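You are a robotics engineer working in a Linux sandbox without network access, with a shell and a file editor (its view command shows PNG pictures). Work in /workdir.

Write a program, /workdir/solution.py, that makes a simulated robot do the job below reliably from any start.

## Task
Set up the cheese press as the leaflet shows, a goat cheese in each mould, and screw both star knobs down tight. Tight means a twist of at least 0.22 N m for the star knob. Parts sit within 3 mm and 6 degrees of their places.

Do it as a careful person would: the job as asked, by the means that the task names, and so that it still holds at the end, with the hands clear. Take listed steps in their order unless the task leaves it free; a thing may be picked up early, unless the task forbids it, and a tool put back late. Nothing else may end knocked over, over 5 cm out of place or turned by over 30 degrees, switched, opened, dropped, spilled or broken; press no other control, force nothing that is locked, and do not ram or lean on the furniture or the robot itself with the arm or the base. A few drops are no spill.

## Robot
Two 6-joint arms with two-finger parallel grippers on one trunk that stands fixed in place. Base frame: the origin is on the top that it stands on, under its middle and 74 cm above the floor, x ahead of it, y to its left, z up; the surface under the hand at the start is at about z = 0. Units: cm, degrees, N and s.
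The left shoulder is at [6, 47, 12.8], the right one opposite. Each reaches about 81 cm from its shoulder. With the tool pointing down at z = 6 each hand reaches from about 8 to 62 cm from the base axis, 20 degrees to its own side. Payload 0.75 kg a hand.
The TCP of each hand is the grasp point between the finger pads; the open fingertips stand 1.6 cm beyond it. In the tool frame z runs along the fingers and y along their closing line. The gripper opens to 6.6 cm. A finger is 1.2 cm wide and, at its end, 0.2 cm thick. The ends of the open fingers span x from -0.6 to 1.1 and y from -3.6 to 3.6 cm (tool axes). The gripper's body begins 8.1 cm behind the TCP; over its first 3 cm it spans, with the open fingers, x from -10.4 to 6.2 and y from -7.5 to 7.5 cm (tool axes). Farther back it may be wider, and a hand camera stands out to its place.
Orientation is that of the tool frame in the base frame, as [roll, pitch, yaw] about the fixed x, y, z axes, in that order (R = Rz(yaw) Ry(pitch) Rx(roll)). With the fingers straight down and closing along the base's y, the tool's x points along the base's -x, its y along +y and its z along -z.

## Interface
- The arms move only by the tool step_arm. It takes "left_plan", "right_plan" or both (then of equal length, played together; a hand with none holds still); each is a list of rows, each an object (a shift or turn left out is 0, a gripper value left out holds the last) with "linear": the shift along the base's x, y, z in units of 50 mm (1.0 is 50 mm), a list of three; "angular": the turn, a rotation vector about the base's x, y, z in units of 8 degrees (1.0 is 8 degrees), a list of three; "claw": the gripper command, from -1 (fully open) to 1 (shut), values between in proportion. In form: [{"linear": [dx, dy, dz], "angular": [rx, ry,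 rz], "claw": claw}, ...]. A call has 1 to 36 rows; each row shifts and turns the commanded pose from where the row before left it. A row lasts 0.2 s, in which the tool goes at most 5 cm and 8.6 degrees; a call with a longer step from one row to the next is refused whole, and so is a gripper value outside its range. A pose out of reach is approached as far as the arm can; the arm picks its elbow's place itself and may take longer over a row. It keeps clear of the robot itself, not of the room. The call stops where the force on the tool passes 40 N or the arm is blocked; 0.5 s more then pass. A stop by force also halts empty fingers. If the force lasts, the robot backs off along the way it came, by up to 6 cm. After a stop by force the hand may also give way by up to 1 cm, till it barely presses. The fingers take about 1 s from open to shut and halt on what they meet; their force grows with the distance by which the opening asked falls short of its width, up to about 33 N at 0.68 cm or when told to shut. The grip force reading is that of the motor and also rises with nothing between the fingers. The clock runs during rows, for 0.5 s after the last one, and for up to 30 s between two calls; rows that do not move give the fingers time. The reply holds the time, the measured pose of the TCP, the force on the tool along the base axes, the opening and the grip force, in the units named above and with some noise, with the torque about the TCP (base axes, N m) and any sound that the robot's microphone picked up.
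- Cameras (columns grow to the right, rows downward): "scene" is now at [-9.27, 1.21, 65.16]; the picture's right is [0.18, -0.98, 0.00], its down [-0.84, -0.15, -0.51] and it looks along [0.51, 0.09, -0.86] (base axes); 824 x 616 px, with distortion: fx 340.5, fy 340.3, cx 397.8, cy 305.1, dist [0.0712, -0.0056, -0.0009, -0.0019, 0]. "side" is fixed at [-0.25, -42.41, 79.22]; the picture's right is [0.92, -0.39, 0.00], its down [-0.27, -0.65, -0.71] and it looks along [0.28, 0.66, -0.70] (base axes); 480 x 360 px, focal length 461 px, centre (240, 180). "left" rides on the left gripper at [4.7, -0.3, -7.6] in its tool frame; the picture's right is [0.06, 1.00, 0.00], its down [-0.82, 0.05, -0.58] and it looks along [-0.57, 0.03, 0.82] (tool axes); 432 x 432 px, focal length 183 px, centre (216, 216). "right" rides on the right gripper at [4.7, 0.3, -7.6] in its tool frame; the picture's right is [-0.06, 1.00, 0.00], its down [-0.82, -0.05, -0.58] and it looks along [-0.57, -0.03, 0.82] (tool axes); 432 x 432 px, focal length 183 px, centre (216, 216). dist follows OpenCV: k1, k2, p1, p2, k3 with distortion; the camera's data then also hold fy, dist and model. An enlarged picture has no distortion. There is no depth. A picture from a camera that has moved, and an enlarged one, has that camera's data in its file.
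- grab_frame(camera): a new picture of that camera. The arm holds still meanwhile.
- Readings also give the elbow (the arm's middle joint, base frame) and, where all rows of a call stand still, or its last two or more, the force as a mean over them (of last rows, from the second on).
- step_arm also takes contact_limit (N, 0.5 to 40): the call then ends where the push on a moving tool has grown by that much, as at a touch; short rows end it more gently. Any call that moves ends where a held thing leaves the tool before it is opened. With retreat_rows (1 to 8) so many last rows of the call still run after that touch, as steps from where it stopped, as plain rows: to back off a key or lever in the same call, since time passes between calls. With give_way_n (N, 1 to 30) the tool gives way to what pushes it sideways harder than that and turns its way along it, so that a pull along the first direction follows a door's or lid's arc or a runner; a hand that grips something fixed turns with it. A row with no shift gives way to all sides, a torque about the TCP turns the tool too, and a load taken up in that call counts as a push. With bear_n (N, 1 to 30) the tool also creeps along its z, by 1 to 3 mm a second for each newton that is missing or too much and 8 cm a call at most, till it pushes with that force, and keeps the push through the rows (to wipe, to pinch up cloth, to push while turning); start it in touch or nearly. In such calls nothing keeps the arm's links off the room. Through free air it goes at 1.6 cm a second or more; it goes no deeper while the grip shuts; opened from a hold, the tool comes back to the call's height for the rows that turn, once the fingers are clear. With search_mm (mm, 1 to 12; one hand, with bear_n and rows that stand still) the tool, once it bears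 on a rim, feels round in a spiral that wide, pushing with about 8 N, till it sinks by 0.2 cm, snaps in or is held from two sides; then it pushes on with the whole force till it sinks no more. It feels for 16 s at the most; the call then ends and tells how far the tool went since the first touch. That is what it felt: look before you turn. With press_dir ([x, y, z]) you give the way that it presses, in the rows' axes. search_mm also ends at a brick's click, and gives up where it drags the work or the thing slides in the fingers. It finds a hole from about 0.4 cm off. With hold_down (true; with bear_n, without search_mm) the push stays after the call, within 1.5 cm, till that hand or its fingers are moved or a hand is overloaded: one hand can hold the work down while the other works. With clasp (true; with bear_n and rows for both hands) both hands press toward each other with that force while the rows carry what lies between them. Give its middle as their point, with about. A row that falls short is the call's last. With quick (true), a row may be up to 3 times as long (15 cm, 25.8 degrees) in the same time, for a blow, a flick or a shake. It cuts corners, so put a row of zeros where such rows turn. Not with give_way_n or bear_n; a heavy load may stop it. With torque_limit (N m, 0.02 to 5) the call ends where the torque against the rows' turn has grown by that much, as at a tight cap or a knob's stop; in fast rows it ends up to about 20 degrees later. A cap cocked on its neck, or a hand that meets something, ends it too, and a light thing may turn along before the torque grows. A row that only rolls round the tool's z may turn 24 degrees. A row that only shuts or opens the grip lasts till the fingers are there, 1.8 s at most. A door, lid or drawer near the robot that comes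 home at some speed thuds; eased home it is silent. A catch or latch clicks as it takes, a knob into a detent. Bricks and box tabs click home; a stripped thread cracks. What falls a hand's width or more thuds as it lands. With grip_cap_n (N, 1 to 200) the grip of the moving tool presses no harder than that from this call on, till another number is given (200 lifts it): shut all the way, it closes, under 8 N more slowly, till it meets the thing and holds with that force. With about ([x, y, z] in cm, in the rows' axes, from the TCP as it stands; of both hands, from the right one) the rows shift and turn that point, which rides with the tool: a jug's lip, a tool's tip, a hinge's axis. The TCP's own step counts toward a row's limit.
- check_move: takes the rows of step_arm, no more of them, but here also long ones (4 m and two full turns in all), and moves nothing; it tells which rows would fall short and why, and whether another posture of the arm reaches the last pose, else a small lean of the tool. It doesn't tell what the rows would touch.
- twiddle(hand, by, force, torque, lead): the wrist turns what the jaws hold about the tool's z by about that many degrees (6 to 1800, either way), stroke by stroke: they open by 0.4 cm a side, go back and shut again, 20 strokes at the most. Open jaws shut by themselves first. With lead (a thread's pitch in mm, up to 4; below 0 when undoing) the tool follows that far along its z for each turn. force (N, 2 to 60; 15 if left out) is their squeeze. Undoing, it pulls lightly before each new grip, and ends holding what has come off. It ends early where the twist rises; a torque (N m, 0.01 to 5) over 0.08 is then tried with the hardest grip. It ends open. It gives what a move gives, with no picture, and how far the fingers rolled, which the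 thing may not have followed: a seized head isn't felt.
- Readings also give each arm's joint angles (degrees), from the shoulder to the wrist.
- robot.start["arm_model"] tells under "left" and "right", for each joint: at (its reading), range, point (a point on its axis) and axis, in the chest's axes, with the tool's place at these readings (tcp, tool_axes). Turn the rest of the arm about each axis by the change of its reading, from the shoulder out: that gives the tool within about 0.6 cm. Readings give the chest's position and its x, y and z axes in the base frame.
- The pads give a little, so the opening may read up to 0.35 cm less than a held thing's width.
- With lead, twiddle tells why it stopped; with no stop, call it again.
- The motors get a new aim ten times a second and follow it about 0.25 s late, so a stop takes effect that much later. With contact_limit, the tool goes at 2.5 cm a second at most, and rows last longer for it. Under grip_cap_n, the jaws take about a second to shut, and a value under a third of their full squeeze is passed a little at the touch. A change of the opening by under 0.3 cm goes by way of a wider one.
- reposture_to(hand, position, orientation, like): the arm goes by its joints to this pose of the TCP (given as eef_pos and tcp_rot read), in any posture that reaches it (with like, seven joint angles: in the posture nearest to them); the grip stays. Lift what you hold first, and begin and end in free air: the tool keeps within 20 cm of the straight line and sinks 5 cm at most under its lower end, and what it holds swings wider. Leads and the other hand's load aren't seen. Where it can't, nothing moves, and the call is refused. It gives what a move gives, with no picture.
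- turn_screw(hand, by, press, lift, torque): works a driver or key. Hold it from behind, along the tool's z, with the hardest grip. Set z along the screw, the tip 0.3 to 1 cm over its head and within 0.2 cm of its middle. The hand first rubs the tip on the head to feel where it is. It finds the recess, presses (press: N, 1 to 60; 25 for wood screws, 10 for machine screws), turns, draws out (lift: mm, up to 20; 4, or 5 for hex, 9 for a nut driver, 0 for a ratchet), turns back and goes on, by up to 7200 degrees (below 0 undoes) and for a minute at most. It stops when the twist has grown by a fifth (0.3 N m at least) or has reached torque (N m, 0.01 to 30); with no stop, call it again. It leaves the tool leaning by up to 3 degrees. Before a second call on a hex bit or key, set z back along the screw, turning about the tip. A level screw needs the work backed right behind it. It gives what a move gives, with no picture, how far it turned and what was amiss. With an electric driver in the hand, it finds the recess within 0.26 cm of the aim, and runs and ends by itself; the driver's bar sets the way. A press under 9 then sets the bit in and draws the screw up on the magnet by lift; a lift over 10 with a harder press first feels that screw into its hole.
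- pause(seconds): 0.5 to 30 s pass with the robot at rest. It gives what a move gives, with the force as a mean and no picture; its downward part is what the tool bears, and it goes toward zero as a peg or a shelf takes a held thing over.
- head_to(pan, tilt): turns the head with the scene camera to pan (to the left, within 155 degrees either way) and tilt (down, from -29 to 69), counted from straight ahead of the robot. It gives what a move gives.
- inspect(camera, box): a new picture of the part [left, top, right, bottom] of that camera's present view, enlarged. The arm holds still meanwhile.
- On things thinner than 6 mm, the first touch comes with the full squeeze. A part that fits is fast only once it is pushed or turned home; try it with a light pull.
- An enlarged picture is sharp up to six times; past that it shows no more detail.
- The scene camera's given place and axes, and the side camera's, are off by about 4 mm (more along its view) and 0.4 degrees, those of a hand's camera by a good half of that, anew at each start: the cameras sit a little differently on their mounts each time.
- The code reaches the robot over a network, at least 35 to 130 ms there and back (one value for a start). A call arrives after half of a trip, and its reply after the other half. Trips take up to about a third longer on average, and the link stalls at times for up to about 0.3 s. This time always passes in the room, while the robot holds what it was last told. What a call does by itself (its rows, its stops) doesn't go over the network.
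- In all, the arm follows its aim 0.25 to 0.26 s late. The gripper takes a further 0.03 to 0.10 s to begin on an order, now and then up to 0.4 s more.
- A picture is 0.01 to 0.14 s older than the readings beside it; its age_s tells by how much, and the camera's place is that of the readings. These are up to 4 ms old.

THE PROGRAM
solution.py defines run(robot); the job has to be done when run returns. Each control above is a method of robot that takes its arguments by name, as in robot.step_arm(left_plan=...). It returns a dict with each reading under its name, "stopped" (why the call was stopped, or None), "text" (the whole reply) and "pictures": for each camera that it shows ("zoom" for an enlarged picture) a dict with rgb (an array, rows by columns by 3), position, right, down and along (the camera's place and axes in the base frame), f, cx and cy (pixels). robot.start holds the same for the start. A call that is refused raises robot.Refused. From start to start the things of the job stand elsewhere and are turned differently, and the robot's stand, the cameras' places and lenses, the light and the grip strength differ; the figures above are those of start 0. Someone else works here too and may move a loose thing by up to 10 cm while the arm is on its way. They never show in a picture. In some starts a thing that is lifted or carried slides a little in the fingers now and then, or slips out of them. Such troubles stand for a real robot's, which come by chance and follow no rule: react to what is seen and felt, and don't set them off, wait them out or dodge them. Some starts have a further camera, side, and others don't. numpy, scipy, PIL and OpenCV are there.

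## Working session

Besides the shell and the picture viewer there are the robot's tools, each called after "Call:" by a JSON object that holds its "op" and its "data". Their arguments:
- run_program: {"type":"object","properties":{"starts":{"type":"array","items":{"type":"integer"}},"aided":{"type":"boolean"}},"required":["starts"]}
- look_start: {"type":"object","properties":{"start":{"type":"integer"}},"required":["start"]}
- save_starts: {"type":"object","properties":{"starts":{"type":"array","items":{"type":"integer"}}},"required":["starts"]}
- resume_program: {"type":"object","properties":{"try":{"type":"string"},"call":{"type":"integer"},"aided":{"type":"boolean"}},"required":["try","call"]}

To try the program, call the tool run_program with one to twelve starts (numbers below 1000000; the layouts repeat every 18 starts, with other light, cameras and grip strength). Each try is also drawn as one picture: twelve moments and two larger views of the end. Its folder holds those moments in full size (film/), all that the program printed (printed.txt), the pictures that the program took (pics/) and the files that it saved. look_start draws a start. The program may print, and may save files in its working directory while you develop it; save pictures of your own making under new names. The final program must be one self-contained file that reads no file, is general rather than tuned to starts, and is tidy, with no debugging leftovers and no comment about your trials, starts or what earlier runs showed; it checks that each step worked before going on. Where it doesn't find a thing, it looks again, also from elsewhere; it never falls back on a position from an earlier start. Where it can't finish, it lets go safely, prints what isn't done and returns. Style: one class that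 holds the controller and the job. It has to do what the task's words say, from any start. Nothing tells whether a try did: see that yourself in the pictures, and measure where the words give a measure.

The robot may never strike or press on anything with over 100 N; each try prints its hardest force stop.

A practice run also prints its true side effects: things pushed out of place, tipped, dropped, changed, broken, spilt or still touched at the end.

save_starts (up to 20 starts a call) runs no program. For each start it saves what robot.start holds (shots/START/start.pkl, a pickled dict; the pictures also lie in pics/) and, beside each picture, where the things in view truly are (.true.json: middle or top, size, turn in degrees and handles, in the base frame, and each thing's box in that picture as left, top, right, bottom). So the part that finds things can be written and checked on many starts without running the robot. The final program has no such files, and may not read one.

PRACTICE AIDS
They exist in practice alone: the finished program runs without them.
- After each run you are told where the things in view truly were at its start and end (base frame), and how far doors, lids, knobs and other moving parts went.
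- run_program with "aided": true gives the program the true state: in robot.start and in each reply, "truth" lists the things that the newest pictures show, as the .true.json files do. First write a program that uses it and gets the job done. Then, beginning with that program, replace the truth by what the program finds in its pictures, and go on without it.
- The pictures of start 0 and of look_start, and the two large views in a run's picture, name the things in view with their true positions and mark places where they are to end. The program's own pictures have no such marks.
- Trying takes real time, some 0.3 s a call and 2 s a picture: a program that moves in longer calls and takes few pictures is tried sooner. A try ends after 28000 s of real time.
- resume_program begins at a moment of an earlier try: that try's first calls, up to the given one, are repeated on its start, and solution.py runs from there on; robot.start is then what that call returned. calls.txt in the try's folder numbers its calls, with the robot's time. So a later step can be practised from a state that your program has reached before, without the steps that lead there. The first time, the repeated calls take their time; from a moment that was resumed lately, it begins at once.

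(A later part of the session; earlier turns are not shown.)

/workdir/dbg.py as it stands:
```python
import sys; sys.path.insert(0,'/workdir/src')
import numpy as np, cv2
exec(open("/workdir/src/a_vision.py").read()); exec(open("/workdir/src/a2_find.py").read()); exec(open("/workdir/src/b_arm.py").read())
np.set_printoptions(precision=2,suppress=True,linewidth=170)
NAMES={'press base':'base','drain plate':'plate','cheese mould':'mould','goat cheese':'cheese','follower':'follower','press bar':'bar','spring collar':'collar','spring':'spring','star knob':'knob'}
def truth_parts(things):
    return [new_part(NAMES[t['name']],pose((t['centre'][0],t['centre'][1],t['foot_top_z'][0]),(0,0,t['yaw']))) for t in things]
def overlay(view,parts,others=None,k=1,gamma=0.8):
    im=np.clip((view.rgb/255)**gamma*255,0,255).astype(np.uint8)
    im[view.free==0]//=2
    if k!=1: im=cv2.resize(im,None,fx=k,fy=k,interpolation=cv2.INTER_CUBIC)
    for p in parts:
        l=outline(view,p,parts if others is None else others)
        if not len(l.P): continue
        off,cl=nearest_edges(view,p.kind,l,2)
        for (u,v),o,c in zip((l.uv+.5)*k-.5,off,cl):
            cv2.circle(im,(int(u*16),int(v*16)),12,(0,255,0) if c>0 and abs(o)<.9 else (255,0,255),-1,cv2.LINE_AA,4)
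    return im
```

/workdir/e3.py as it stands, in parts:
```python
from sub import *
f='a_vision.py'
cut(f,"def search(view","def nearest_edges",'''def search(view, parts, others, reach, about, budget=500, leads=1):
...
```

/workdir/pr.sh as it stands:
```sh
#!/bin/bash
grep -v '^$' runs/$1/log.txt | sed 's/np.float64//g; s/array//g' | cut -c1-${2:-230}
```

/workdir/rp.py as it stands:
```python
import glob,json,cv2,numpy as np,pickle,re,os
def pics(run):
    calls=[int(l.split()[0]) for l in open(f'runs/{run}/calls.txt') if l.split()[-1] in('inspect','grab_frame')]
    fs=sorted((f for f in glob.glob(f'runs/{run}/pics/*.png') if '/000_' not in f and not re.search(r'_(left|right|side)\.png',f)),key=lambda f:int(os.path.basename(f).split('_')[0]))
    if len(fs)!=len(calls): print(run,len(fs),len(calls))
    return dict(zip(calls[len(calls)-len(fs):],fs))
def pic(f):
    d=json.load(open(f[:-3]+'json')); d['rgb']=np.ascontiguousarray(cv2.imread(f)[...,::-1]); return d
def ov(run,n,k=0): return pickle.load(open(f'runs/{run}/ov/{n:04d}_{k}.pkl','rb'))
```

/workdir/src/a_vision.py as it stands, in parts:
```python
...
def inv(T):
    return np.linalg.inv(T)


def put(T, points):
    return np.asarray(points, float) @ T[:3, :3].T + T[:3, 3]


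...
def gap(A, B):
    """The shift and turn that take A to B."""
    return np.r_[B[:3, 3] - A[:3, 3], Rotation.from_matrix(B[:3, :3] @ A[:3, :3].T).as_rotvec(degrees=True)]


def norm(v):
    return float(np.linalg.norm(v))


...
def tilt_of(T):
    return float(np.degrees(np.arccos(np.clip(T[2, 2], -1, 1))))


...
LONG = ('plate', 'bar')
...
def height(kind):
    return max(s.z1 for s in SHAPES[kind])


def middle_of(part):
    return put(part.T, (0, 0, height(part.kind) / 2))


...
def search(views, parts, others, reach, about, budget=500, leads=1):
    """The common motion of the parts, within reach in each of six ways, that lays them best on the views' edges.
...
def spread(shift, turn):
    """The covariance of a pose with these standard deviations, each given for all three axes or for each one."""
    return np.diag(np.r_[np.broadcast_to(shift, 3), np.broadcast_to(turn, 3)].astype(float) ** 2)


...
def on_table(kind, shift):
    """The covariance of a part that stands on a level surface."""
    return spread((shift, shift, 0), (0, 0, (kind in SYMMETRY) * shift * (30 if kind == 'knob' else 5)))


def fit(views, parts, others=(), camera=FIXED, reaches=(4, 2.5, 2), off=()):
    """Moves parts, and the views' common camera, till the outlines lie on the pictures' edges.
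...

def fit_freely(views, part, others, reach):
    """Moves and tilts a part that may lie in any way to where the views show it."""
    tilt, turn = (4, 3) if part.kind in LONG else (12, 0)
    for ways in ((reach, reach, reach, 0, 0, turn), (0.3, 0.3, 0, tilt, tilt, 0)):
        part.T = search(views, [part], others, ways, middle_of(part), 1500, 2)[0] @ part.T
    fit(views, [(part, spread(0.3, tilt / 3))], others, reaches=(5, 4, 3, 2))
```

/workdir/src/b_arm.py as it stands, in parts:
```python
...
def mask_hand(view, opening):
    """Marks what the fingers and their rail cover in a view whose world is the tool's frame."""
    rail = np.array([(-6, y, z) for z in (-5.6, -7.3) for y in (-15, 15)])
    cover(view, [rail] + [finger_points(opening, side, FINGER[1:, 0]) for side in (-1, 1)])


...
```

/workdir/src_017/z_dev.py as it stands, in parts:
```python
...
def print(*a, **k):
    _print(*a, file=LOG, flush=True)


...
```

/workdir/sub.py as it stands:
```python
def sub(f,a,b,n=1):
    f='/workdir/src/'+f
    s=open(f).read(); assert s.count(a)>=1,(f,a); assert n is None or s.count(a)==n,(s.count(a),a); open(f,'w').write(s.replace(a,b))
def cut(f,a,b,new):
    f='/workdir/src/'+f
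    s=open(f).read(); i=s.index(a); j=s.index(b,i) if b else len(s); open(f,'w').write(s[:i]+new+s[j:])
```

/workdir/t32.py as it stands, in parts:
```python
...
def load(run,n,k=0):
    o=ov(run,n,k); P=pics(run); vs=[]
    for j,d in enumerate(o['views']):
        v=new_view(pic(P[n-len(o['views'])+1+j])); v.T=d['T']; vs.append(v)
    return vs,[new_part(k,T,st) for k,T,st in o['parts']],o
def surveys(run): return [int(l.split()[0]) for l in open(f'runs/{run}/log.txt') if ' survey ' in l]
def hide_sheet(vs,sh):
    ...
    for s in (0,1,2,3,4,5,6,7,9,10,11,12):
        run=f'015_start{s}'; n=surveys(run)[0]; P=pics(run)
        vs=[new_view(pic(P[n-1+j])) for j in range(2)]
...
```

```bash
cd /workdir; ./pr.sh 015_start5 170 | awk '/checkpoint bar/{f=1} f' | sed -n 1,125p
```

```text
 477  468 ======== checkpoint bar
 477  468 fetch bar [46.25 -1.86] right cost 3.8 yaw 91 [ 0.28 -0.15 -0.95] 
 481  481    look right [-0.01  0.04 -0.04  0.18 -0.24 -0.23] [0.89] bas:0.88 pla:0.81 bar:1.00 boa:1.00 mou:1.00 mou:1.00 mou:0.99 fol:0.60 fol:0.78 fol:0.71 spr:0.98 sp
 483  483     steer 2 miss 0.11
 485  483    look right [ 0.01 -0.01 -0.02  0.04 -0.06  0.04] [0.89] bas:0.87 pla:0.76 bar:1.00 boa:0.99 mou:1.00 mou:1.00 mou:1.00 fol:0.69 fol:0.83 fol:0.71 spr:1.00 sp
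 488  489     steer 1 miss 0.24
 489  489    look right [-0.04 -0.06  0.05 -0.33 -0.07  0.04] [0.9] *bar:0.98 boa:1.00 spr:0.84 kno:0.78 col:0.90 [-0.    0.01  0.16]
 490  491     steer 1 miss 0.08
 492  491    look right [-0.01 -0.02  0.01  0.01 -0.17 -0.25] [0.85] *bar:0.99 boa:0.96 spr:0.83 kno:0.71 col:0.89 col:1.00 [ 0.01 -0.02 -0.15]
 497  495     steer 5 miss 0.10
 498  495       lower 1.50 [-0.08 -0.16 -0.18 -0.38  0.41  0.12] [-8.1, -8.9, 1.5]
 499  496       lower 1.00 [ 0.02 -0.06  0.01 -0.25  0.13  0.06] [2.2, 1.1, 3.7]
 500  497       lower 0.50 [-0.02 -0.14 -0.1  -0.24  0.14 -0.03] [2.3, 0.9, 3.9]
 501  498       lower 0.00 [-0.01 -0.12 -0.1  -0.24  0.14 -0.12] [0.9, 1.5, 3.2]
 504  500     steer 3 miss 0.13
 505  502   gripped bar 3.43 33.9 [0.07 0.11 0.04]
 508  503     in hand [-0.02 -0.04  0.04 -0.1  -0.01 -0.1 ] 0.93 0.93 107
 508  503    look right [ 0.03  0.03 -0.03 -0.03  0.22  0.25] [0.85] boa:1.00 spr:0.97 kno:0.71 col:0.89
 510  507     in hand [-0.    0.    0.02  0.11 -0.05 -0.02] 0.75 0.75 85
 510  507    look right [ 0.04 -0.04  0.02 -0.01  0.05 -0.04] [0.91] bas:0.76 pla:0.53 mou:0.98 mou:1.00 fol:0.54 spr:0.98 spr:1.00 kno:0.80 kno:0.95 col:0.97 col:0.95
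 515  512     steer 5 miss 0.11
 516  512     in hand [ 0.01 -0.   -0.01  0.13  0.02 -0.01] 0.82 0.82 85
 516  512    look right [ 0.03 -0.02  0.04  0.17  0.17 -0.01] [0.92] bas:0.74 pla:0.67 mou:1.00 mou:0.94 spr:1.00 spr:1.00 kno:0.91 col:0.97 col:1.00
 518  512    head [-0.01  0.02 -0.08 -0.    0.    0.08] 0.54 0.62
 519  513     steer 1 miss 0.04
 520  514       lower 0.87 [ 0.03  0.08  0.02  0.18 -0.17  0.04] [2.0, 9.7, 2.2]
 521  514       lower 0.66 [-0.01  0.02  0.1   0.06 -0.09  0.07] [3.4, 11.8, 0.8]
 522  515       lower 0.44 [-0.03  0.   -0.21 -0.03 -0.11  0.08] [3.4, 12.6, 2.1]
 523  516       lower 0.22 [-0.03  0.   -0.    0.06 -0.09  0.09] [1.9, 8.2, 0.5]
 524  517       lower 0.00 [-0.06 -0.06 -0.27 -0.05 -0.02  0.12] [0.7, 3.9, 1.6]
 524  517   entered bar 0 left -0.27
 525  517       lower 5.94 [-0.02 -0.08 -0.21 -0.06 -0.02  0.14] [1.0, 3.5, 2.1]
 526  518       lower 5.34 [-0.   -0.02 -0.02  0.16 -0.07  0.23] [0.3, 1.7, 3.0]
 527  519       lower 4.75 [-0.01 -0.08 -0.04  0.16 -0.07  0.25] [-0.3, 2.0, 3.2]
 528  520       lower 4.16 [ 0.03 -0.07  0.08  0.06 -0.09  0.26] [0.7, 1.0, 2.1]
 529  520       lower 3.56 [ 0.01 -0.13  0.08 -0.04 -0.11  0.27] [-0.4, 0.7, 2.1]
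 530  521       lower 2.97 [ 0.02 -0.18  0.11  0.16 -0.06  0.09] [0.5, 1.5, 2.9]
 531  522       lower 2.38 [ 0.   -0.14  0.24  0.19 -0.15  0.08] [1.7, 1.6, 3.6]
 532  523       lower 2.38 [ 0.   -0.14 -0.28 -0.39  0.13  0.08] [-3.1, -8.0, -3.1]
 533  524       lower 1.78 [ 0.02 -0.1  -0.1  -0.07  0.1   0.07] [0.0, 1.1, 2.7]
 534  524       lower 1.19 [ 0.02 -0.09 -0.11 -0.05  0.02 -0.03] [0.2, 1.2, 2.8]
 535  525       lower 0.59 [ 0.03 -0.15  0.   -0.13 -0.09 -0.04] [1.3, 0.3, 2.1]
 536  526       lower 0.00 [ 0.04 -0.15 -0.01 -0.01 -0.16 -0.05] [1.0, 0.8, 3.6]
 536  526   seated bar left -0.01
 541  530    look right [-0.08  0.05  0.04 -0.2  -0.24 -0.08] [0.86] bas:0.87 pla:0.88 *bar:0.59 boa:0.99 mou:0.92 mou:0.97 fol:0.28 spr:1.00 spr:1.00 kno:0.93 col:0.97 c
 542  532 ======== checkpoint collar
 542  532 fetch collar [ 34.35 -20.22] right cost 1.5 yaw 40 [ 0.  0. -1.] 
 544  537     steer 0 miss 0.54
 545  537    look right [-0.15  0.05 -0.17 -0.02 -0.07  0.58] [0.54] bas:0.75 kno:0.00 *col:0.90 [-0.02 -0.01  0.  ]
 548  540     steer 3 miss 0.12
 550  540    look right [-0.01  0.04  0.05 -0.72 -0.22  2.28] [0.32, 0.36] spr:0.00 spr:0.00 kno:0.11 *col:0.83 [-0.02 -0.    0.  ]
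 553  543     steer 3 miss 0.03
 554  544       lower 0.91 [-0.08 -0.05  0.06  0.24 -0.2  -0.29] [0.0, -0.3, 2.6]
 555  544       lower 0.46 [-0.05 -0.02  0.04 -0.1   0.03 -0.19] [-4.2, -4.1, 2.2]
 556  545       lower 0.00 [-0.07 -0.01  0.11  0.17 -0.11 -0.07] [1.5, 1.3, 3.3]
 556  545     steer 0 miss 0.09
 557  547   gripped collar 2.5 19.1 [ 0.06  0.04 -0.11]
 560  548     in hand [-0.19 -0.01 -0.14  0.12 -2.27  0.  ] 0.31 0.85 88
 560  548    look right [ 1.06 -0.18  0.67  1.32 -6.49 -5.97] [0.07, 0.19] spr:0.00 spr:0.00 kno:0.56
 560  548 MISHAP the right camera does not show the parts as expected
 568  556 survey {} bas(19.6,1.8):0.59 pla(19.7,1.9):0.93 bar(19.6,1.8):0.73 boa(28.8,36.3):0.91 mou(19.7,1.9):0.90 mou(20.6,-4.5):0.90 mou(18.8,8.5):0.96 che(20.6,-4.6):
 569  559 ======== checkpoint collar
 571  563     in hand [-0.04 -0.01  0.09 -0.01 -0.18 -0.  ] 0.79 0.79 43
 571  563    look right [-0.12 -0.01 -0.16  0.74  0.41 -2.71] [0.72] bas:0.94 bar:0.81 boa:1.00 mou:0.81 mou:0.95 col:1.00
 572  564     steer 1 miss 0.08
 574  564     in hand [ 0.01 -0.   -0.02 -0.05  0.34 -0.  ] 0.91 0.92 88
 574  564    look right [-0.    0.02  0.09 -0.12 -0.07  0.01] [0.87] bas:0.87 pla:0.74 bar:0.76 boa:1.00 mou:0.96 mou:0.87 col:1.00
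 582  571     steer 7 miss 0.09
 583  572       lower 0.75 [ 0.01  0.02  0.11 -0.02 -0.01 -0.24] [1.5, 2.3, 2.7]
 584  573       lower 0.50 [-0.02 -0.02  0.1  -0.02 -0.01 -0.23] [3.2, 7.4, 4.2]
 585  574       lower 0.25 [-0.03  0.02 -0.07  0.08  0.01 -0.21] [0.5, -0.1, 3.7]
 586  574       lower 0.00 [-0.   -0.01  0.   -0.   -0.11 -0.2 ] [1.3, 1.7, 4.2]
 586  574   entered collar 0 left 0.00
 587  575       lower 4.62 [-0.02 -0.01  0.07  0.11 -0.19 -0.17] [0.7, 1.6, 3.7]
 588  576       lower 4.04 [-0.1  -0.03  0.11  0.11 -0.18 -0.05] [0.3, 2.7, 3.2]
 589  577       lower 3.47 [-0.13 -0.02  0.11  0.11 -0.18  0.08] [0.2, 1.9, 4.3]
 590  577       lower 2.89 [-0.09 -0.05  0.11  0.11 -0.18  0.1 ] [0.0, 2.2, 3.7]
 591  578       lower 2.31 [-0.09  0.01  0.25  0.34 -0.35  0.13] [1.8, 4.2, 2.8]
 592  579       lower 2.31 [-0.08  0.01 -0.21 -0.2  -0.12  0.02] [-1.5, -2.8, 0.5]
 593  580       lower 1.73 [-0.06  0.03 -0.18 -0.14  0.2  -0.18] [-0.7, 0.7, 2.5]
 594  580       lower 1.16 [-0.08  0.02 -0.02  0.07  0.13 -0.15] [0.4, 4.5, 4.5]
 595  581       lower 0.58 [-0.09  0.03 -0.03  0.07  0.14 -0.13] [0.5, 4.0, 3.5]
 596  582       lower 0.00 [-0.1   0.02 -0.02  0.07  0.14 -0.11] [-0.2, 5.1, 4.3]
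 596  582   seated collar left -0.02
 601  586    look right [ 0.01 -0.01 -0.01  0.02  0.03  0.04] [0.86] bas:0.87 pla:0.70 bar:0.75 boa:1.00 mou:0.92 mou:0.97 mou:0.89 col:1.00 *col:0.97 [-0.03 -0.04  0.  ]
 602  587 ======== checkpoint collar
 602  587 fetch collar [41.2   8.74] left cost 1.7 yaw -77 [ 0.  0. -1.] 
 606  599     steer 1 miss 0.71
 607  599    look left [ 0.16  0.11 -0.02 -0.57  0.17  0.15] [0.86] spr:0.71 kno:0.91 col:1.00 *col:0.86 col:1.00 [0.   0.01 0.  ]
 608  600     steer 1 miss 0.19
 610  600    look left [-0.02  0.01 -0.01 -0.23 -0.41 -0.  ] [0.89] spr:0.83 kno:0.93 col:1.00 *col:0.94 col:0.98 [-0.02  0.03  0.  ]
 612  602     steer 2 miss 0.07
 613  603       lower 0.93 [-0.01 -0.08  0.16 -0.09 -0.05 -0.01] [-1.0, 1.4, 2.1]
 614  604       lower 0.93 [-0.08 -0.   -0.02  0.08  0.1  -0.02] [1.2, -2.6, 3.8]
 615  604       lower 0.47 [-0.02  0.08  0.08 -0.1  -0.02 -0.07] [0.8, -1.3, 4.0]
 616  605       lower 0.00 [ 0.08 -0.05  0.3  -0.35 -0.28 -0.1 ] [-0.7, 0.7, 3.2]
 617  606       lower 0.00 [-0.02  0.06 -0.13  0.06  0.13 -0.01] [-5.2, 5.8, 2.1]
 617  606     steer 0 miss 0.09
 618  608   gripped collar 2.65 17.4 [ 0.06 -0.01  0.13]
 621  609     in hand [-0.03  0.01  0.05  0.01 -2.85  0.  ] 0.95 0.91 92
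 621  609    look left [ 0.02  0.    0.   -0.18  0.41 -0.01] [0.81] bas:0.13 spr:0.81 kno:0.90 col:1.00 col:0.93
 623  613     in hand [-0.02  0.01  0.05  0.02 -0.3   0.  ] 0.93 0.93 44
 623  613    look left [-0.13 -0.07  0.17  0.99 -0.55  0.04] [0.8] bas:0.74 pla:0.66 bar:0.77 mou:0.70 mou:0.74 spr:0.87 spr:0.79 kno:0.83 kno:1.00 col:0.86
 625  615     steer 2 miss 0.09
 627  615     in hand [-0.   -0.   -0.02  0.03 -0.45  0.  ] 0.92 0.92 90
 627  615    look left [ 0.07 -0.05 -0.03  0.03  0.07 -0.08] [0.78] bas:0.75 pla:0.72 bar:0.65 mou:0.93 mou:0.96 spr:0.90 spr:0.87 kno:0.64 kno:0.95 col:0.86
 630  618     steer 3 miss 0.06
 631  619       lower 0.70 [-0.   -0.06 -0.03 -0.19  0.06  0.03] [0.6, -3.3, 1.4]
 632  620       lower 0.47 [-0.   -0.06  0.05 -0.28  0.05  0.01] [1.6, -5.5, 4.4]
 633  621       lower 0.23 [-0.02 -0.06  0.12 -0.29  0.06 -0.01] [0.7, -1.6, 3.4]
 634  622       lower 0.00 [-0.02 -0.06  0.13 -0.39  0.05 -0.05] [0.6, -1.6, 4.4]
 634  622   entered collar 0 left 0.13
 635  622       lower 4.69 [-0.02 -0.05  0.15 -0.49  0.05 -0.  ] [0.1, -1.3, 3.4]
 636  623       lower 4.69 [-0.05 -0.08 -0.09  0.03 -0.21 -0.3 ] [1.0, -2.7, 3.6]
 637  624       lower 4.10 [-0.08  0.07 -0.02  0.32 -0.08 -0.24] [0.6, -0.2, 3.3]
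 638  625       lower 3.52 [ 0.01  0.16 -0.14  0.11 -0.19 -0.05] [-0.1, -1.6, 4.2]
 639  626       lower 2.93 [ 0.01  0.16  0.04  0.01 -0.19  0.  ] [-0.8, -0.6, 7.4]
 640  627       lower 2.34 [ 0.01  0.15 -0.03  0.2  -0.06 -0.06] [0.0, -1.7, 3.1]
 641  627       lower 1.76 [ 0.02  0.13  0.01  0.19 -0.04 -0.12] [0.1, -1.3, 3.7]
 642  628       lower 1.17 [-0.05  0.13  0.    0.18 -0.03 -0.19] [0.9, -1.4, 3.7]
 643  629       lower 0.59 [-0.06  0.13  0.03  0.18 -0.01 -0.26] [0.2, -1.8, 4.4]
 644  630       lower 0.00 [-0.04  0.14 -0.01  0.37  0.02 -0.21] [1.1, -1.4, 4.6]
 644  630   seated collar left -0.01
 649  634    look left [-0.03  0.1  -0.06 -0.2  -0.09  0.01] [0.79] bas:0.85 pla:0.75 bar:0.65 mou:0.93 mou:0.86 mou:0.97 spr:0.88 spr:0.81 kno:0.65 kno:0.96 *col:0.81 co
 650  635 ======== checkpoint spring
```

```bash
cd /workdir; ./pr.sh 017_start5 190 | grep -v 'lower\|steer' | sed -n 1,60p; ./pr.sh 017_start5 190 | grep -v 'lower\|steer' | tail -28
```

```text
 960  948 ======== checkpoint knob
 960  948 fetch knob [31.65  0.49] right cost 1.0 yaw 60 [ 0.  0. -1.] 
 965  960    look right [-0.01 -0.11 -0.06 -0.13 -0.52 -0.18] [0.56] bas:0.92 pla:0.38 boa:1.00 kno:0.42 *kno:0.97 [ 0.06  0.21 -0.47]
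 970  963    look right [-0.04  0.03  0.1  -0.26 -0.77  0.05] [0.68] bas:0.92 pla:0.20 boa:0.95 kno:0.46 *kno:0.82 [-0.    0.04  0.46]
 979  972   gripped knob 3.59 19.3 [-0.04  0.04 -0.08]
 982  973     in hand [ 0.1  -0.01 -0.22  0.03 -0.78  0.13] 0.99 1.0 75
 982  973    look right [-0.14  0.1  -0.18 -0.06 -0.92 -0.24] [0.5, 0.51] bas:0.74 pla:0.61 boa:0.31 kno:0.55
 984  979     in hand [-0.   -0.01  0.01  0.09  0.25 -0.1 ] 0.86 0.86 35
 984  979    look right [0.13 0.02 0.41 0.08 1.78 0.59] [0.76] bas:0.94 pla:0.98 bar:0.58 mou:1.00 fol:0.33 col:0.75 col:1.00
 988  982     in hand [ 0.02 -0.   -0.03  0.15  0.26 -0.13] 0.83 0.78 75
 988  982    look right [-0.02 -0.03 -0.11 -0.01  0.   -0.07] [0.72] bas:0.89 pla:0.87 bar:0.33 mou:1.00 mou:1.00 fol:0.36 col:0.55 col:0.95
 999  991   BLOCKED knob 0 left 0.37
1001  991     in hand [ 0.01  0.01  0.01 -0.21  0.03  0.21] 0.81 0.81 75
1001  991    look right [ 0.03  0.02  0.03 -0.02 -0.01 -0.05] [0.8] bas:0.97 pla:0.90 bar:0.56 mou:1.00 mou:1.00 fol:0.13 spr:0.76 col:0.96
1002  998     roll right by 328 to 164.3 [ 0.11 -0.16 -0.17] [-0.01 -0.   -1.  ] [2.2, 4.1, 11.5] [-0.03, 0.19, 0.09] 3.59
1004  998     in hand [ 0.    0.01 -0.06 -0.21  0.15  0.29] 0.8 0.82 74
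1004  998    look right [-0.02  0.17 -0.04  0.21  0.03  2.08] [0.75] bas:0.88 bar:0.31 mou:1.00 fol:0.33 spr:0.89 col:0.96
1006 1002     roll right by -297 to -130.6 [ 0.05  0.15 -0.75] [ 0.   -0.06 -1.  ] [4.7, 8.9, 2.3] [-0.21, 0.03, 0.02] 5.19
1008 1002    look right [-0.01 -0.07 -0.08  0.02  0.03 -0.14] [0.82] bas:0.88 pla:0.97 bar:0.71 mou:1.00 mou:1.00 fol:0.41 spr:0.95 *kno:0.85 col:0.57 col:1.00 [-0.03  0.03  0.57]
1008 1002     knob right [ 21.25 -11.6   18.38] -100 [-0.   -0.21  1.36] 0.85
1013 1007     grip 3.55 [0.6, -0.4, 2.2] [0.05, 0.07, 0.02]
1014 1011     roll right by 300 to 163.8 [ 0.15  0.03 -0.22] [-0.04 -0.02 -1.  ] [4.1, 4.8, 6.4] [-0.03, 0.6, 0.05] 3.55
1016 1016     roll right by -296 to -130.1 [-0.13  0.23 -0.46] [-0.01 -0.07 -1.  ] [4.7, 10.9, 1.8] [-0.2, -0.03, 0.02] 5.15
1018 1016    look right [-0.19  0.03  0.1  -0.18  0.02 -0.29] [0.85] bas:1.00 pla:0.91 bar:0.76 mou:1.00 mou:1.00 fol:0.42 spr:0.88 *kno:0.89 col:0.58 col:1.00 [ 0.06  0.07 -0.42]
1018 1016     knob right [ 21.31 -11.53  18.39] -40 [0.16 0.14 1.87] 0.89
1020 1018 ======== checkpoint knob
1020 1018 fetch knob [45.61 24.64] left cost 0.2 yaw -63 [ 0.  0. -1.] 
1026 1035    look left [0.3  0.37 0.06 0.01 0.09 0.01] [1.0] *kno:1.00 [-0.   -0.   -0.04]
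1031 1038    look left [-0.02  0.    0.01  0.05  0.07 -0.19] [0.93] *kno:0.87 [-0.01 -0.    0.4 ]
1042 1048   gripped knob 3.59 17.9 [-0.    0.03  0.04]
1045 1049     in hand [ 0.11  0.01 -0.28 -0.09 -1.46  0.19] 0.97 0.97 76
1045 1049    look left [ 0.  0.  0. -0.  0.  0.] [0.0, 0.0] 
1045 1049 MISHAP the left camera does not show the parts as expected
1053 1058 survey {} bas(19.6,1.8):0.72 pla(19.7,1.9):0.64 bar(19.6,1.8):0.72 boa(27.1,36.6):0.77 mou(19.7,1.9):0.79 mou(20.6,-4.5):0.77 mou(18.8,8.5):0.86 che(20.6,-4.6):0.00 che(19.6,2.0):0
1054 1060 ======== checkpoint knob
1056 1066     in hand [-0.02  0.01  0.04  0.04  0.56 -0.  ] 0.89 0.89 36
1056 1066    look left [-1.09  0.06  0.02  0.56 -0.48  1.43] [0.78] bas:0.86 pla:0.71 bar:0.55 mou:0.86 col:0.91 col:0.78
1060 1068     in hand [ 0.03  0.01 -0.04 -0.04  0.18  0.04] 0.82 0.78 76
1060 1068    look left [ 0.    0.03 -0.06 -0.11  0.27  0.24] [0.83] bas:0.76 pla:1.00 bar:0.58 boa:0.97 mou:1.00 col:0.98 col:0.62
1066 1074   entered knob 0 left 0.16
1068 1074     in hand [ 0.03 -0.01 -0.03 -0.12  0.2   0.07] 0.75 0.78 76
1068 1074    look left [-0.01  0.01 -0.   -0.02 -0.09  0.19] [0.86] bas:0.75 pla:1.00 bar:0.53 boa:0.91 mou:1.00 spr:0.60 col:0.96
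1069 1080     roll left by -326 to -164.1 [-0.04 -0.04 -0.15] [ 0. -0. -1.] [-0.8, -3.7, 11.5] [0.46, -0.13, 0.01] 3.59
1071 1080     in hand [-0.01  0.   -0.05  0.13  0.14 -0.08] 0.81 0.81 75
1071 1080    look left [ 0.02  0.02  0.05 -0.35 -0.02 -0.07] [0.62] bas:0.77 pla:0.57 bar:0.22 boa:0.89 mou:1.00 fol:0.40 spr:0.59 col:0.70
1073 1085     roll left by 296 to 130.7 [ 0.1  -0.11 -0.65] [-0.03  0.01 -1.  ] [4.1, -8.4, 2.8] [0.2, 0.04, -0.01] 5.15
1075 1085    look left [ 0.02 -0.04  0.02  0.33  0.35  0.16] [0.72] bas:0.73 pla:0.92 bar:0.38 boa:0.87 mou:0.92 spr:0.95 *kno:0.78 col:0.96 col:0.81 [-0.09 -0.    0.79]
1075 1085     knob left [17.99 15.26 18.35] 130 [0.06 0.05 1.37] 0.78
1080 1090     grip 3.55 [0.0, 2.4, 1.7] [-0.23, -0.07, 0.02]
1081 1093     roll left by -301 to -163.3 [ 0.01 -0.03 -0.19] [ 0.02  0.04 -1.  ] [0.3, -5.8, 7.2] [0.67, -0.33, 0.0] 3.55
1083 1097     roll left by 296 to 130.2 [ 0.03  0.03 -0.34] [-0.04  0.05 -1.  ] [4.0, -9.4, 2.9] [0.16, 0.13, 0.0] 5.15
1085 1097    look left [ 0.   -0.04  0.07  0.15  0.05  0.04] [0.83] bas:0.78 bar:0.34 boa:1.00 mou:1.00 spr:0.85 *kno:0.77 col:0.90 col:0.92 [ 0.   -0.04 -0.41]
1085 1097     knob left [17.99 15.22 18.35] -172 [-0.05 -0.04  1.92] 0.77
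1087 1100 ======== checkpoint tighten
1090 1107     roll left by 118 to 131.8 [ 0.12 -0.    0.06] [-0.05  0.06 -1.  ] [-1.9, 5.7, -3.0] [-0.03, -0.09, -0.01] 5.15
1092 1107    look left [ 0.05 -0.08  0.11  0.01  0.16 -0.06] [0.84] bas:0.90 pla:1.00 bar:0.44 boa:1.00 mou:1.00 *kno:0.86 col:0.95 [ 0.02 -0.06 -0.48]
1095 1111 ======== checkpoint tighten
1098 1118     roll right by -116 to -132.1 [-0.05 -0.01 -0.16] [-0.04 -0.04 -1.  ] [-4.0, -8.2, -4.0] [0.13, -0.11, 0.0] 5.15
1100 1118    look right [-0.02  0.01  0.03 -0.06  0.03  0.01] [0.81] bas:1.00 pla:0.84 bar:0.67 mou:1.00 mou:1.00 mou:1.00 fol:0.42 spr:1.00 *kno:0.86 col:0.44 col:1.00 [-0.04 -0.01  0.09]
1103 1122 ======== checkpoint tighten
1195 1249     knob right [ 21.34 -11.5   18.04] 117 [ 0.31 -0.33  2.61] 0.87
1196 1250 ======== checkpoint tighten
1199 1254     grip 3.55 [4.6, -10.1, 3.9] [0.37, 0.4, -0.05]
     <1200 step_arm: stopped in row 3 (left hand): the torque grew by the amount asked; the commanded pose is now the measured one>
1200 1255     roll left by -303 to 98.7 [0.14 0.1  0.01] [-0.01 -0.01 -1.  ] [0.9, 2.0, 0.2] [-0.28, 0.02, -0.37] 3.55
1202 1257     roll left by 31 to 132.3 [-0.09  0.04  0.01] [-0. -0. -1.] [-2.3, 5.3, -3.5] [-0.2, -0.02, 0.02] 5.26
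1204 1257    look left [-0.28 -0.03  0.08  0.   -0.5   0.51] [0.79] bas:0.65 pla:0.92 bar:0.39 boa:0.98 mou:0.94 fol:0.33 spr:0.89 *kno:0.75 col:0.88 col:0.72 [-0.04  0.05  0.68]
1204 1257     knob left [17.94 15.14 18.14] -146 [-0.04 -0.05  2.68] 0.75
1208 1262     grip 3.55 [-0.8, -0.6, 3.5] [-0.16, -0.09, -0.02]
     <1209 step_arm: stopped in row 2 (right hand): the torque grew by the amount asked; the commanded pose is now the measured one>
1209 1263     roll right by 276 to -101.8 [-0.01 -0.02 -0.01] [ 0.01 -0.   -1.  ] [-0.6, 1.7, 1.1] [-0.54, 0.01, -0.31] 3.55
1211 1265     roll right by -27 to -132.3 [-0.01 -0.05 -0.  ] [-0.01  0.01 -1.  ] [-2.3, -4.2, -1.2] [-0.08, -0.07, -0.01] 5.15
1213 1265    look right [ 0.06 -0.12  0.02  0.1  -0.04  0.35] [0.81] bas:0.99 pla:0.92 bar:0.64 mou:0.97 mou:0.92 mou:0.25 fol:0.50 spr:0.95 *kno:0.88 col:0.50 col:0.96 [-0.04 -0.03  0.67]
1213 1265     knob right [ 21.3  -11.53  18.01] 109 [-0.01 -0.09  2.56] 0.88
1214 1266 ======== checkpoint tighten
1218 1271     grip 3.55 [2.0, -8.2, 3.1] [0.28, -0.16, 0.02]
     <1219 step_arm: stopped in row 2 (left hand): the torque grew by the amount asked; the commanded pose is now the measured one>
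1219 1272     roll left by -323 to 150.1 [0.06 0.03 0.  ] [-0.01 -0.01 -1.  ] [1.8, -0.6, 3.3] [-0.06, 0.1, -0.47] 3.55
1221 1274     roll left by -21 to 132.2 [-0.11 -0.01 -0.02] [-0.02 -0.01 -1.  ] [-1.3, 2.0, -0.2] [-0.03, -0.1, 0.04] 5.15
1223 1274    look left [-0.06 -0.   -0.06 -0.17 -0.12 -0.16] [0.76] bas:0.61 pla:0.92 bar:0.41 boa:0.94 mou:0.97 fol:0.58 spr:1.00 *kno:0.82 col:0.90 col:0.43 [-0.01 -0.02  0.43]
1223 1274     knob left [17.93 15.12 18.14] -153 [-0.01 -0.13  2.54] 0.82
1228 1280     grip 3.55 [5.3, 11.6, 2.9] [-0.33, 0.27, 0.01]
     <1229 step_arm: stopped in row 2 (right hand): the torque grew by the amount asked; the commanded pose is now the measured one>
1229 1281     roll right by 268 to -95.7 [-0.03 -0.02  0.  ] [ 0.    0.01 -1.  ] [-1.0, -1.0, 0.8] [-0.64, 0.09, -0.39] 3.55
1231 1283     roll right by -34 to -132.5 [-0.11 -0.03 -0.  ] [-0.02  0.01 -1.  ] [-3.2, -5.6, -2.9] [0.09, -0.15, 0.01] 5.26
1233 1283    look right [ 0.01 -0.05 -0.02  0.07  0.04  0.14] [0.84] bas:0.97 pla:0.90 bar:0.69 mou:1.00 mou:1.00 mou:0.33 fol:0.75 spr:0.95 *kno:0.86 col:0.62 col:0.96 [-0.   -0.01  0.42]
1233 1283     knob right [ 21.3  -11.54  18.  ] 102 [ 0.08 -0.09  2.57] 0.86
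END 1240 1304.8
```

```bash
cd /workdir; python3 - <<'E'
from sub import *
cut('a_vision.py','def fit_freely',None,'''def fit_freely(views, part, others, reach):
    """Moves and tilts a part that may lie in any way to where the views show it."""
    turns = np.array((4, 4, 3)) if part.kind in LONG else 12 * (np.abs(part.T[:3, 2]) < 0.8)
    for ways in ((reach, reach, reach, 0, 0, 3 * (part.kind in LONG)), (0.3, 0.3, 0, *turns)):
        part.T = search(views, [part], others, ways, middle_of(part), 1500, 2)[0] @ part.T
    fit(views, [(part, spread(0.3, turns.max() / 3))], others, reaches=(5, 4, 3, 2))
''')
E
cat > t36.py <<'E'
# release checks on the pictures of run 015
from t32 import *
import re
rows=[]
for s in (0,1,2,3,4,5,6,7,9,10,11,12):
    run=f'015_start{s}'; L=open(f'runs/{run}/log.txt').read().split('\n'); ent=None
    for l in L:
        m=re.search(r'entered (\w+)',l)
        if m: ent=m.group(1)
        if 'checkpoint' in l or 'MISHAP' in l: ent=None
        if ent and ' look ' in l and '*'+ent[:3] in l:
            n=int(l.split()[0]); name=l.split()[3]
            vs,ps,o=load(run,n); a=[a for a in o['arms'] if a['name']==name][0]
            for v in vs:
                T=v.T; v.T=a['mount']; mask_hand(v,a['opening']); v.T=T
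            tool=vs[0].T@inv(a['mount'])
            p=min((p for p in ps if p.kind==ent),key=lambda p:norm((p.T[:3,3]-tool[:3,3])*(1,1,.3)))
            if p.state!='set': ent=None; continue
            T0=p.T.copy()
            fit(vs,[(p,on_table(ent,0.15))],ps); sc=p.score; sh=p.shown
            p.T=T0; fit_freely(vs,p,ps,0.5); g=gap(T0,p.T)
            tr=[t for t in (o['truth'] or []) if NAMES.get(t['name'])==ent]
            t=min(tr,key=lambda t:norm(np.array(t['centre'][:2])-T0[:2,3])) if tr else None
            rows.append((ent,s,n,'%.2f %.2f %3.0f dz %5.2f top %s tilt %4.1f'%(sc,p.score,sh,g[2],(put(p.T,(0,0,height(ent)))-put(T0,(0,0,height(ent)))).round(2),tilt_of(p.T)),t and t['centre'][2]))
            ent=None
for r in sorted(rows): print(*r)
E
python3 t36.py
```

```text
bar 0 646 0.49 0.66 103 dz  0.17 top [ 0.06 -0.35  0.17] tilt  1.9 12.2
bar 5 541 0.53 0.63  95 dz -0.31 top [ 0.03  0.11 -0.31] tilt  3.9 11.8
cheese 0 313 0.74 0.77  74 dz -0.08 top [-0.01  0.03 -0.1 ] tilt  6.0 5.1
cheese 0 359 0.75 0.86 128 dz  0.30 top [-0.08  0.12  0.3 ] tilt  2.1 5.4
cheese 0 405 0.65 0.47  86 dz  0.59 top [0.1  0.06 0.57] tilt  5.8 5.1
cheese 1 274 0.51 0.77  90 dz -0.08 top [ 0.05 -0.23 -0.08] tilt  1.6 5.5
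cheese 1 321 0.55 0.79  98 dz -0.04 top [-0.02 -0.24 -0.04] tilt  1.1 5.3
cheese 1 367 0.60 0.67  94 dz  0.19 top [-0.11 -0.01  0.19] tilt  3.3 5.2
cheese 3 227 0.68 0.64  93 dz  0.48 top [-0.14  0.16  0.47] tilt  2.1 5.1
cheese 3 274 0.60 0.65 112 dz  0.19 top [-0.02  0.12  0.17] tilt  6.2 5.1
cheese 3 318 0.65 0.71 106 dz  0.08 top [-0.   -0.06  0.07] tilt  5.6 5.1
cheese 4 241 0.58 0.86  89 dz -0.22 top [ 0.07 -0.18 -0.25] tilt  6.4 5.1
cheese 4 284 0.73 0.82  85 dz  0.20 top [-0.05  0.08  0.2 ] tilt  2.1 5.1
cheese 4 324 0.84 0.89  70 dz -0.18 top [ 0.03 -0.09 -0.18] tilt  0.4 5.1
cheese 5 231 0.65 0.54 124 dz  0.53 top [-0.14  0.12  0.52] tilt  4.8 5.1
cheese 5 278 0.73 0.77  99 dz -0.15 top [ 0.17 -0.05 -0.15] tilt  1.2 5.1
cheese 5 329 0.78 0.75  78 dz -0.13 top [ 0.07 -0.06 -0.14] tilt  3.7 5.1
cheese 6 226 0.68 0.74  85 dz  0.24 top [0.03 0.1  0.24] tilt  2.2 5.1
cheese 6 277 0.76 0.76  80 dz -0.11 top [ 0.02 -0.03 -0.11] tilt  0.5 5.1
cheese 6 320 0.55 0.63  94 dz  0.23 top [0.05 0.14 0.15] tilt 11.2 5.1
cheese 7 257 0.80 0.76  79 dz -0.06 top [-0.   -0.02 -0.06] tilt  1.4 5.1
cheese 7 301 0.78 0.80  81 dz -0.02 top [-0.01  0.01 -0.02] tilt  1.6 5.1
cheese 7 341 0.87 0.87  66 dz -0.05 top [-0.   -0.01 -0.05] tilt  1.2 5.1
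cheese 9 250 0.74 0.83  93 dz -0.13 top [ 0.04 -0.02 -0.14] tilt  3.1 5.1
cheese 9 295 0.62 0.81 104 dz -0.08 top [-0.07 -0.12 -0.09] tilt  1.0 5.1
cheese 10 238 0.68 0.44  93 dz  0.65 top [0.08 0.11 0.63] tilt  6.0 5.1
cheese 10 280 0.73 0.76  86 dz  0.01 top [-0.   -0.06  0.  ] tilt  4.1 5.1
cheese 10 318 0.61 0.61 108 dz  0.49 top [0.07 0.15 0.47] tilt  5.3 5.1
cheese 11 243 0.74 0.76  84 dz -0.14 top [ 0.03 -0.05 -0.14] tilt  1.6 5.1
cheese 11 301 0.42 0.74 100 dz  0.03 top [0.18 0.22 0.02] tilt  4.6 5.1
cheese 12 251 0.78 0.82  86 dz -0.04 top [-0.01  0.04 -0.06] tilt  6.2 5.1
cheese 12 297 0.62 0.55 105 dz  0.63 top [-0.11  0.1   0.61] tilt  5.5 5.1
cheese 12 346 0.74 0.85  88 dz -0.21 top [ 0.   -0.08 -0.21] tilt  2.5 5.1
collar 0 734 0.71 1.00  68 dz -0.43 top [-0.   -0.02 -0.43] tilt  0.7 12.7
collar 0 804 0.59 0.78  90 dz -0.29 top [ 0.01  0.04 -0.29] tilt  1.6 14.0
collar 0 1031 0.72 0.84  86 dz -0.17 top [ 0.04  0.26 -0.19] tilt 12.7 17.1
collar 0 1107 0.51 0.87  78 dz  0.43 top [-0.04  0.22  0.43] tilt  3.6 18.3
collar 5 601 0.97 0.95  66 dz -0.02 top [ 0.    0.   -0.02] tilt  0.3 13.0
collar 5 649 0.81 0.85  68 dz -0.15 top [-0.01 -0.06 -0.15] tilt  1.1 0.4
collar 5 846 0.84 0.79  96 dz -0.01 top [ 0.03  0.02 -0.01] tilt  4.4 13.0
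collar 5 904 0.77 0.82  88 dz -0.10 top [-0.   -0.04 -0.1 ] tilt  1.0 17.4
follower 0 452 0.60 0.65 108 dz  0.33 top [0.05 0.06 0.32] tilt  0.8 9.0
follower 0 499 0.36 0.62 126 dz  0.20 top [-0.07  0.63  0.15] tilt  9.2 9.3
follower 0 542 0.58 0.64 112 dz  0.02 top [0.04 0.01 0.02] tilt  1.3 9.0
follower 1 409 0.62 0.70 117 dz  0.07 top [-0.07 -0.07  0.07] tilt  2.0 9.4
follower 1 453 0.60 0.63 138 dz  0.03 top [-0.   -0.02  0.03] tilt  0.4 9.2
follower 1 507 0.63 0.75  92 dz -0.02 top [ 0.05 -0.08 -0.02] tilt  1.7 9.1
follower 3 361 0.66 0.67  82 dz -0.13 top [ 0.11 -0.09 -0.13] tilt  1.4 9.0
follower 3 407 0.51 0.68 122 dz  0.10 top [0.04 0.03 0.1 ] tilt  0.8 9.0
follower 3 456 0.68 0.66 113 dz -0.12 top [ 0.08  0.01 -0.12] tilt  1.4 9.0
follower 4 368 0.59 0.69 131 dz  0.06 top [0.01 0.04 0.06] tilt  0.7 9.0
follower 4 415 0.59 0.71 106 dz -0.02 top [ 0.07 -0.08 -0.02] tilt  1.4 9.0
follower 4 459 0.66 0.70  74 dz -0.05 top [ 0.11 -0.1  -0.05] tilt  1.6 9.0
follower 5 373 0.57 0.58 123 dz  0.25 top [-0.06  0.08  0.25] tilt  0.1 9.0
follower 5 420 0.61 0.68 128 dz  0.03 top [ 0.07 -0.02  0.03] tilt  0.7 9.0
follower 5 476 0.57 0.61  96 dz -0.04 top [ 0.07 -0.04 -0.04] tilt  1.1 9.0
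follower 6 363 0.61 0.62 107 dz -0.03 top [-0.08 -0.08 -0.03] tilt  1.2 9.0
follower 6 417 0.68 0.74 107 dz -0.08 top [ 0.11 -0.02 -0.09] tilt  1.2 9.0
follower 7 380 0.61 0.68 119 dz  0.02 top [0.04 0.01 0.01] tilt  0.9 9.0
follower 7 428 0.67 0.71 140 dz -0.04 top [ 0.08  0.12 -0.05] tilt  2.5 9.0
follower 7 483 0.56 0.62 123 dz -0.25 top [ 0.05  0.05 -0.25] tilt  1.4 9.0
follower 10 368 0.58 0.64  96 dz -0.17 top [ 0.15 -0.14 -0.17] tilt  1.7 9.0
follower 10 415 0.61 0.66 109 dz  0.05 top [ 0.06 -0.06  0.05] tilt  1.5 9.0
follower 10 458 0.68 0.73 111 dz -0.11 top [-0.08  0.02 -0.11] tilt  1.5 9.0
follower 12 393 0.59 0.78 116 dz  0.03 top [ 0.04 -0.    0.03] tilt  1.5 9.0
follower 12 439 0.67 0.71 103 dz  0.04 top [ 0.06 -0.06  0.04] tilt  1.4 9.0
follower 12 487 0.67 0.72 112 dz -0.04 top [ 0.06  0.08 -0.05] tilt  1.7 9.0
mould 0 148 0.74 0.80 242 dz  0.03 top [-0.01  0.02  0.03] tilt  0.9 6.0
mould 0 228 0.47 0.78 242 dz  0.37 top [0.05 0.28 0.29] tilt  9.8 5.9
mould 0 267 0.78 0.76 234 dz -0.02 top [-0.01 -0.01 -0.02] tilt  0.1 5.6
mould 1 117 0.78 0.80 244 dz  0.02 top [0.   0.01 0.02] tilt  0.2 6.0
mould 1 168 0.78 0.83 244 dz  0.05 top [-0.03  0.02  0.05] tilt  0.9 5.9
mould 1 229 0.76 0.74 238 dz -0.01 top [-0.   -0.   -0.01] tilt  0.3 5.7
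mould 3 104 0.79 0.77 236 dz -0.02 top [ 0.   -0.   -0.02] tilt  0.1 5.6
mould 3 143 0.80 0.81 242 dz -0.02 top [ 0.    0.   -0.02] tilt  0.3 5.6
mould 3 180 0.79 0.79 242 dz  0.01 top [0.   0.01 0.01] tilt  0.5 5.6
mould 4 116 0.75 0.78 242 dz  0.00 top [ 0.01 -0.    0.  ] tilt  0.4 5.6
mould 4 158 0.76 0.76 242 dz -0.01 top [-0.   -0.   -0.01] tilt  0.1 5.6
mould 4 199 0.80 0.79 236 dz -0.01 top [-0.01 -0.   -0.01] tilt  0.2 5.6
mould 5 104 0.80 0.81 242 dz -0.00 top [ 0.  0. -0.] tilt  0.2 5.6
mould 5 144 0.78 0.79 242 dz -0.01 top [-0.01  0.01 -0.01] tilt  0.4 5.6
mould 5 187 0.76 0.76 236 dz -0.01 top [-0.   -0.   -0.01] tilt  0.1 5.6
mould 6 101 0.81 0.83 238 dz -0.01 top [ 0.02 -0.01 -0.01] tilt  0.8 5.6
mould 6 147 0.78 0.77 246 dz  0.01 top [-0.01  0.01  0.01] tilt  0.5 5.6
mould 6 185 0.81 0.82 242 dz -0.01 top [ 0.01 -0.02 -0.01] tilt  0.3 5.6
mould 7 131 0.73 0.78 244 dz  0.02 top [-0.    0.02  0.02] tilt  0.4 5.6
mould 7 174 0.78 0.79 248 dz -0.01 top [-0.01  0.   -0.01] tilt  0.3 5.6
mould 7 211 0.80 0.79 238 dz -0.02 top [-0.   -0.01 -0.02] tilt  0.1 5.6
mould 9 106 0.77 0.81 244 dz  0.01 top [-0.02  0.02  0.01] tilt  0.5 5.6
mould 9 157 0.79 0.79 246 dz -0.00 top [-0.01  0.   -0.  ] tilt  0.3 5.6
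mould 9 204 0.72 0.76 238 dz -0.03 top [-0.   -0.01 -0.03] tilt  0.4 5.6
mould 10 107 0.80 0.84 236 dz  0.00 top [0.01 0.01 0.  ] tilt  0.4 5.6
mould 10 151 0.80 0.80 244 dz  0.01 top [-0.01  0.01  0.01] tilt  0.4 5.6
mould 10 192 0.80 0.81 244 dz  0.01 top [-0.    0.01  0.01] tilt  0.5 5.6
mould 11 113 0.77 0.80 244 dz  0.01 top [-0.    0.02  0.01] tilt  0.4 5.6
mould 11 154 0.79 0.78 244 dz  0.04 top [-0.01  0.02  0.04] tilt  0.4 5.6
mould 11 198 0.79 0.79 238 dz -0.01 top [-0.   -0.01 -0.01] tilt  0.1 5.6
mould 12 108 0.74 0.76 242 dz  0.04 top [-0.01  0.04  0.04] tilt  0.6 5.6
mould 12 152 0.76 0.76 244 dz -0.01 top [-0.01  0.01 -0.01] tilt  0.4 5.6
mould 12 202 0.78 0.77 238 dz -0.02 top [-0.   -0.   -0.02] tilt  0.3 5.6
plate 0 71 0.65 0.99 329 dz -0.03 top [ 0.   -0.03 -0.03] tilt  1.5 4.2
plate 1 69 0.60 0.96 323 dz -0.03 top [-0.02 -0.05 -0.03] tilt  1.4 4.2
plate 3 60 0.98 0.98 334 dz -0.01 top [-0.   -0.01 -0.01] tilt  0.0 3.9
plate 4 67 0.98 0.98 317 dz  0.01 top [0.   0.01 0.01] tilt  0.2 3.9
plate 5 58 0.98 0.99 323 dz  0.01 top [-0.   -0.    0.01] tilt  0.1 3.9
plate 6 62 0.99 0.99 331 dz  0.00 top [ 0. -0.  0.] tilt  0.1 3.9
plate 7 86 0.97 0.97 331 dz  0.02 top [0.   0.01 0.02] tilt  0.3 3.9
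plate 9 63 0.97 0.98 330 dz  0.02 top [-0.01  0.01  0.02] tilt  0.3 3.9
plate 10 61 0.96 0.96 330 dz  0.00 top [-0. -0.  0.] tilt  0.1 3.9
plate 11 66 0.98 0.99 330 dz  0.02 top [-0.01  0.01  0.02] tilt  0.3 3.9
plate 12 61 0.99 0.99 334 dz  0.01 top [0.   0.   0.01] tilt  0.1 3.9
spring 0 931 0.59 0.83  94 dz -0.59 top [ 0.09 -0.02 -0.61] tilt  5.7 14.9
spring 0 979 0.72 0.91  92 dz  0.68 top [-0.05  0.13  0.68] tilt  1.1 15.6
spring 5 743 0.88 0.91  94 dz  0.33 top [-0.03 -0.05  0.33] tilt  0.2 1.8
spring 5 798 0.81 0.95  94 dz  0.63 top [-0.04  0.08  0.63] tilt  0.6 15.2
```

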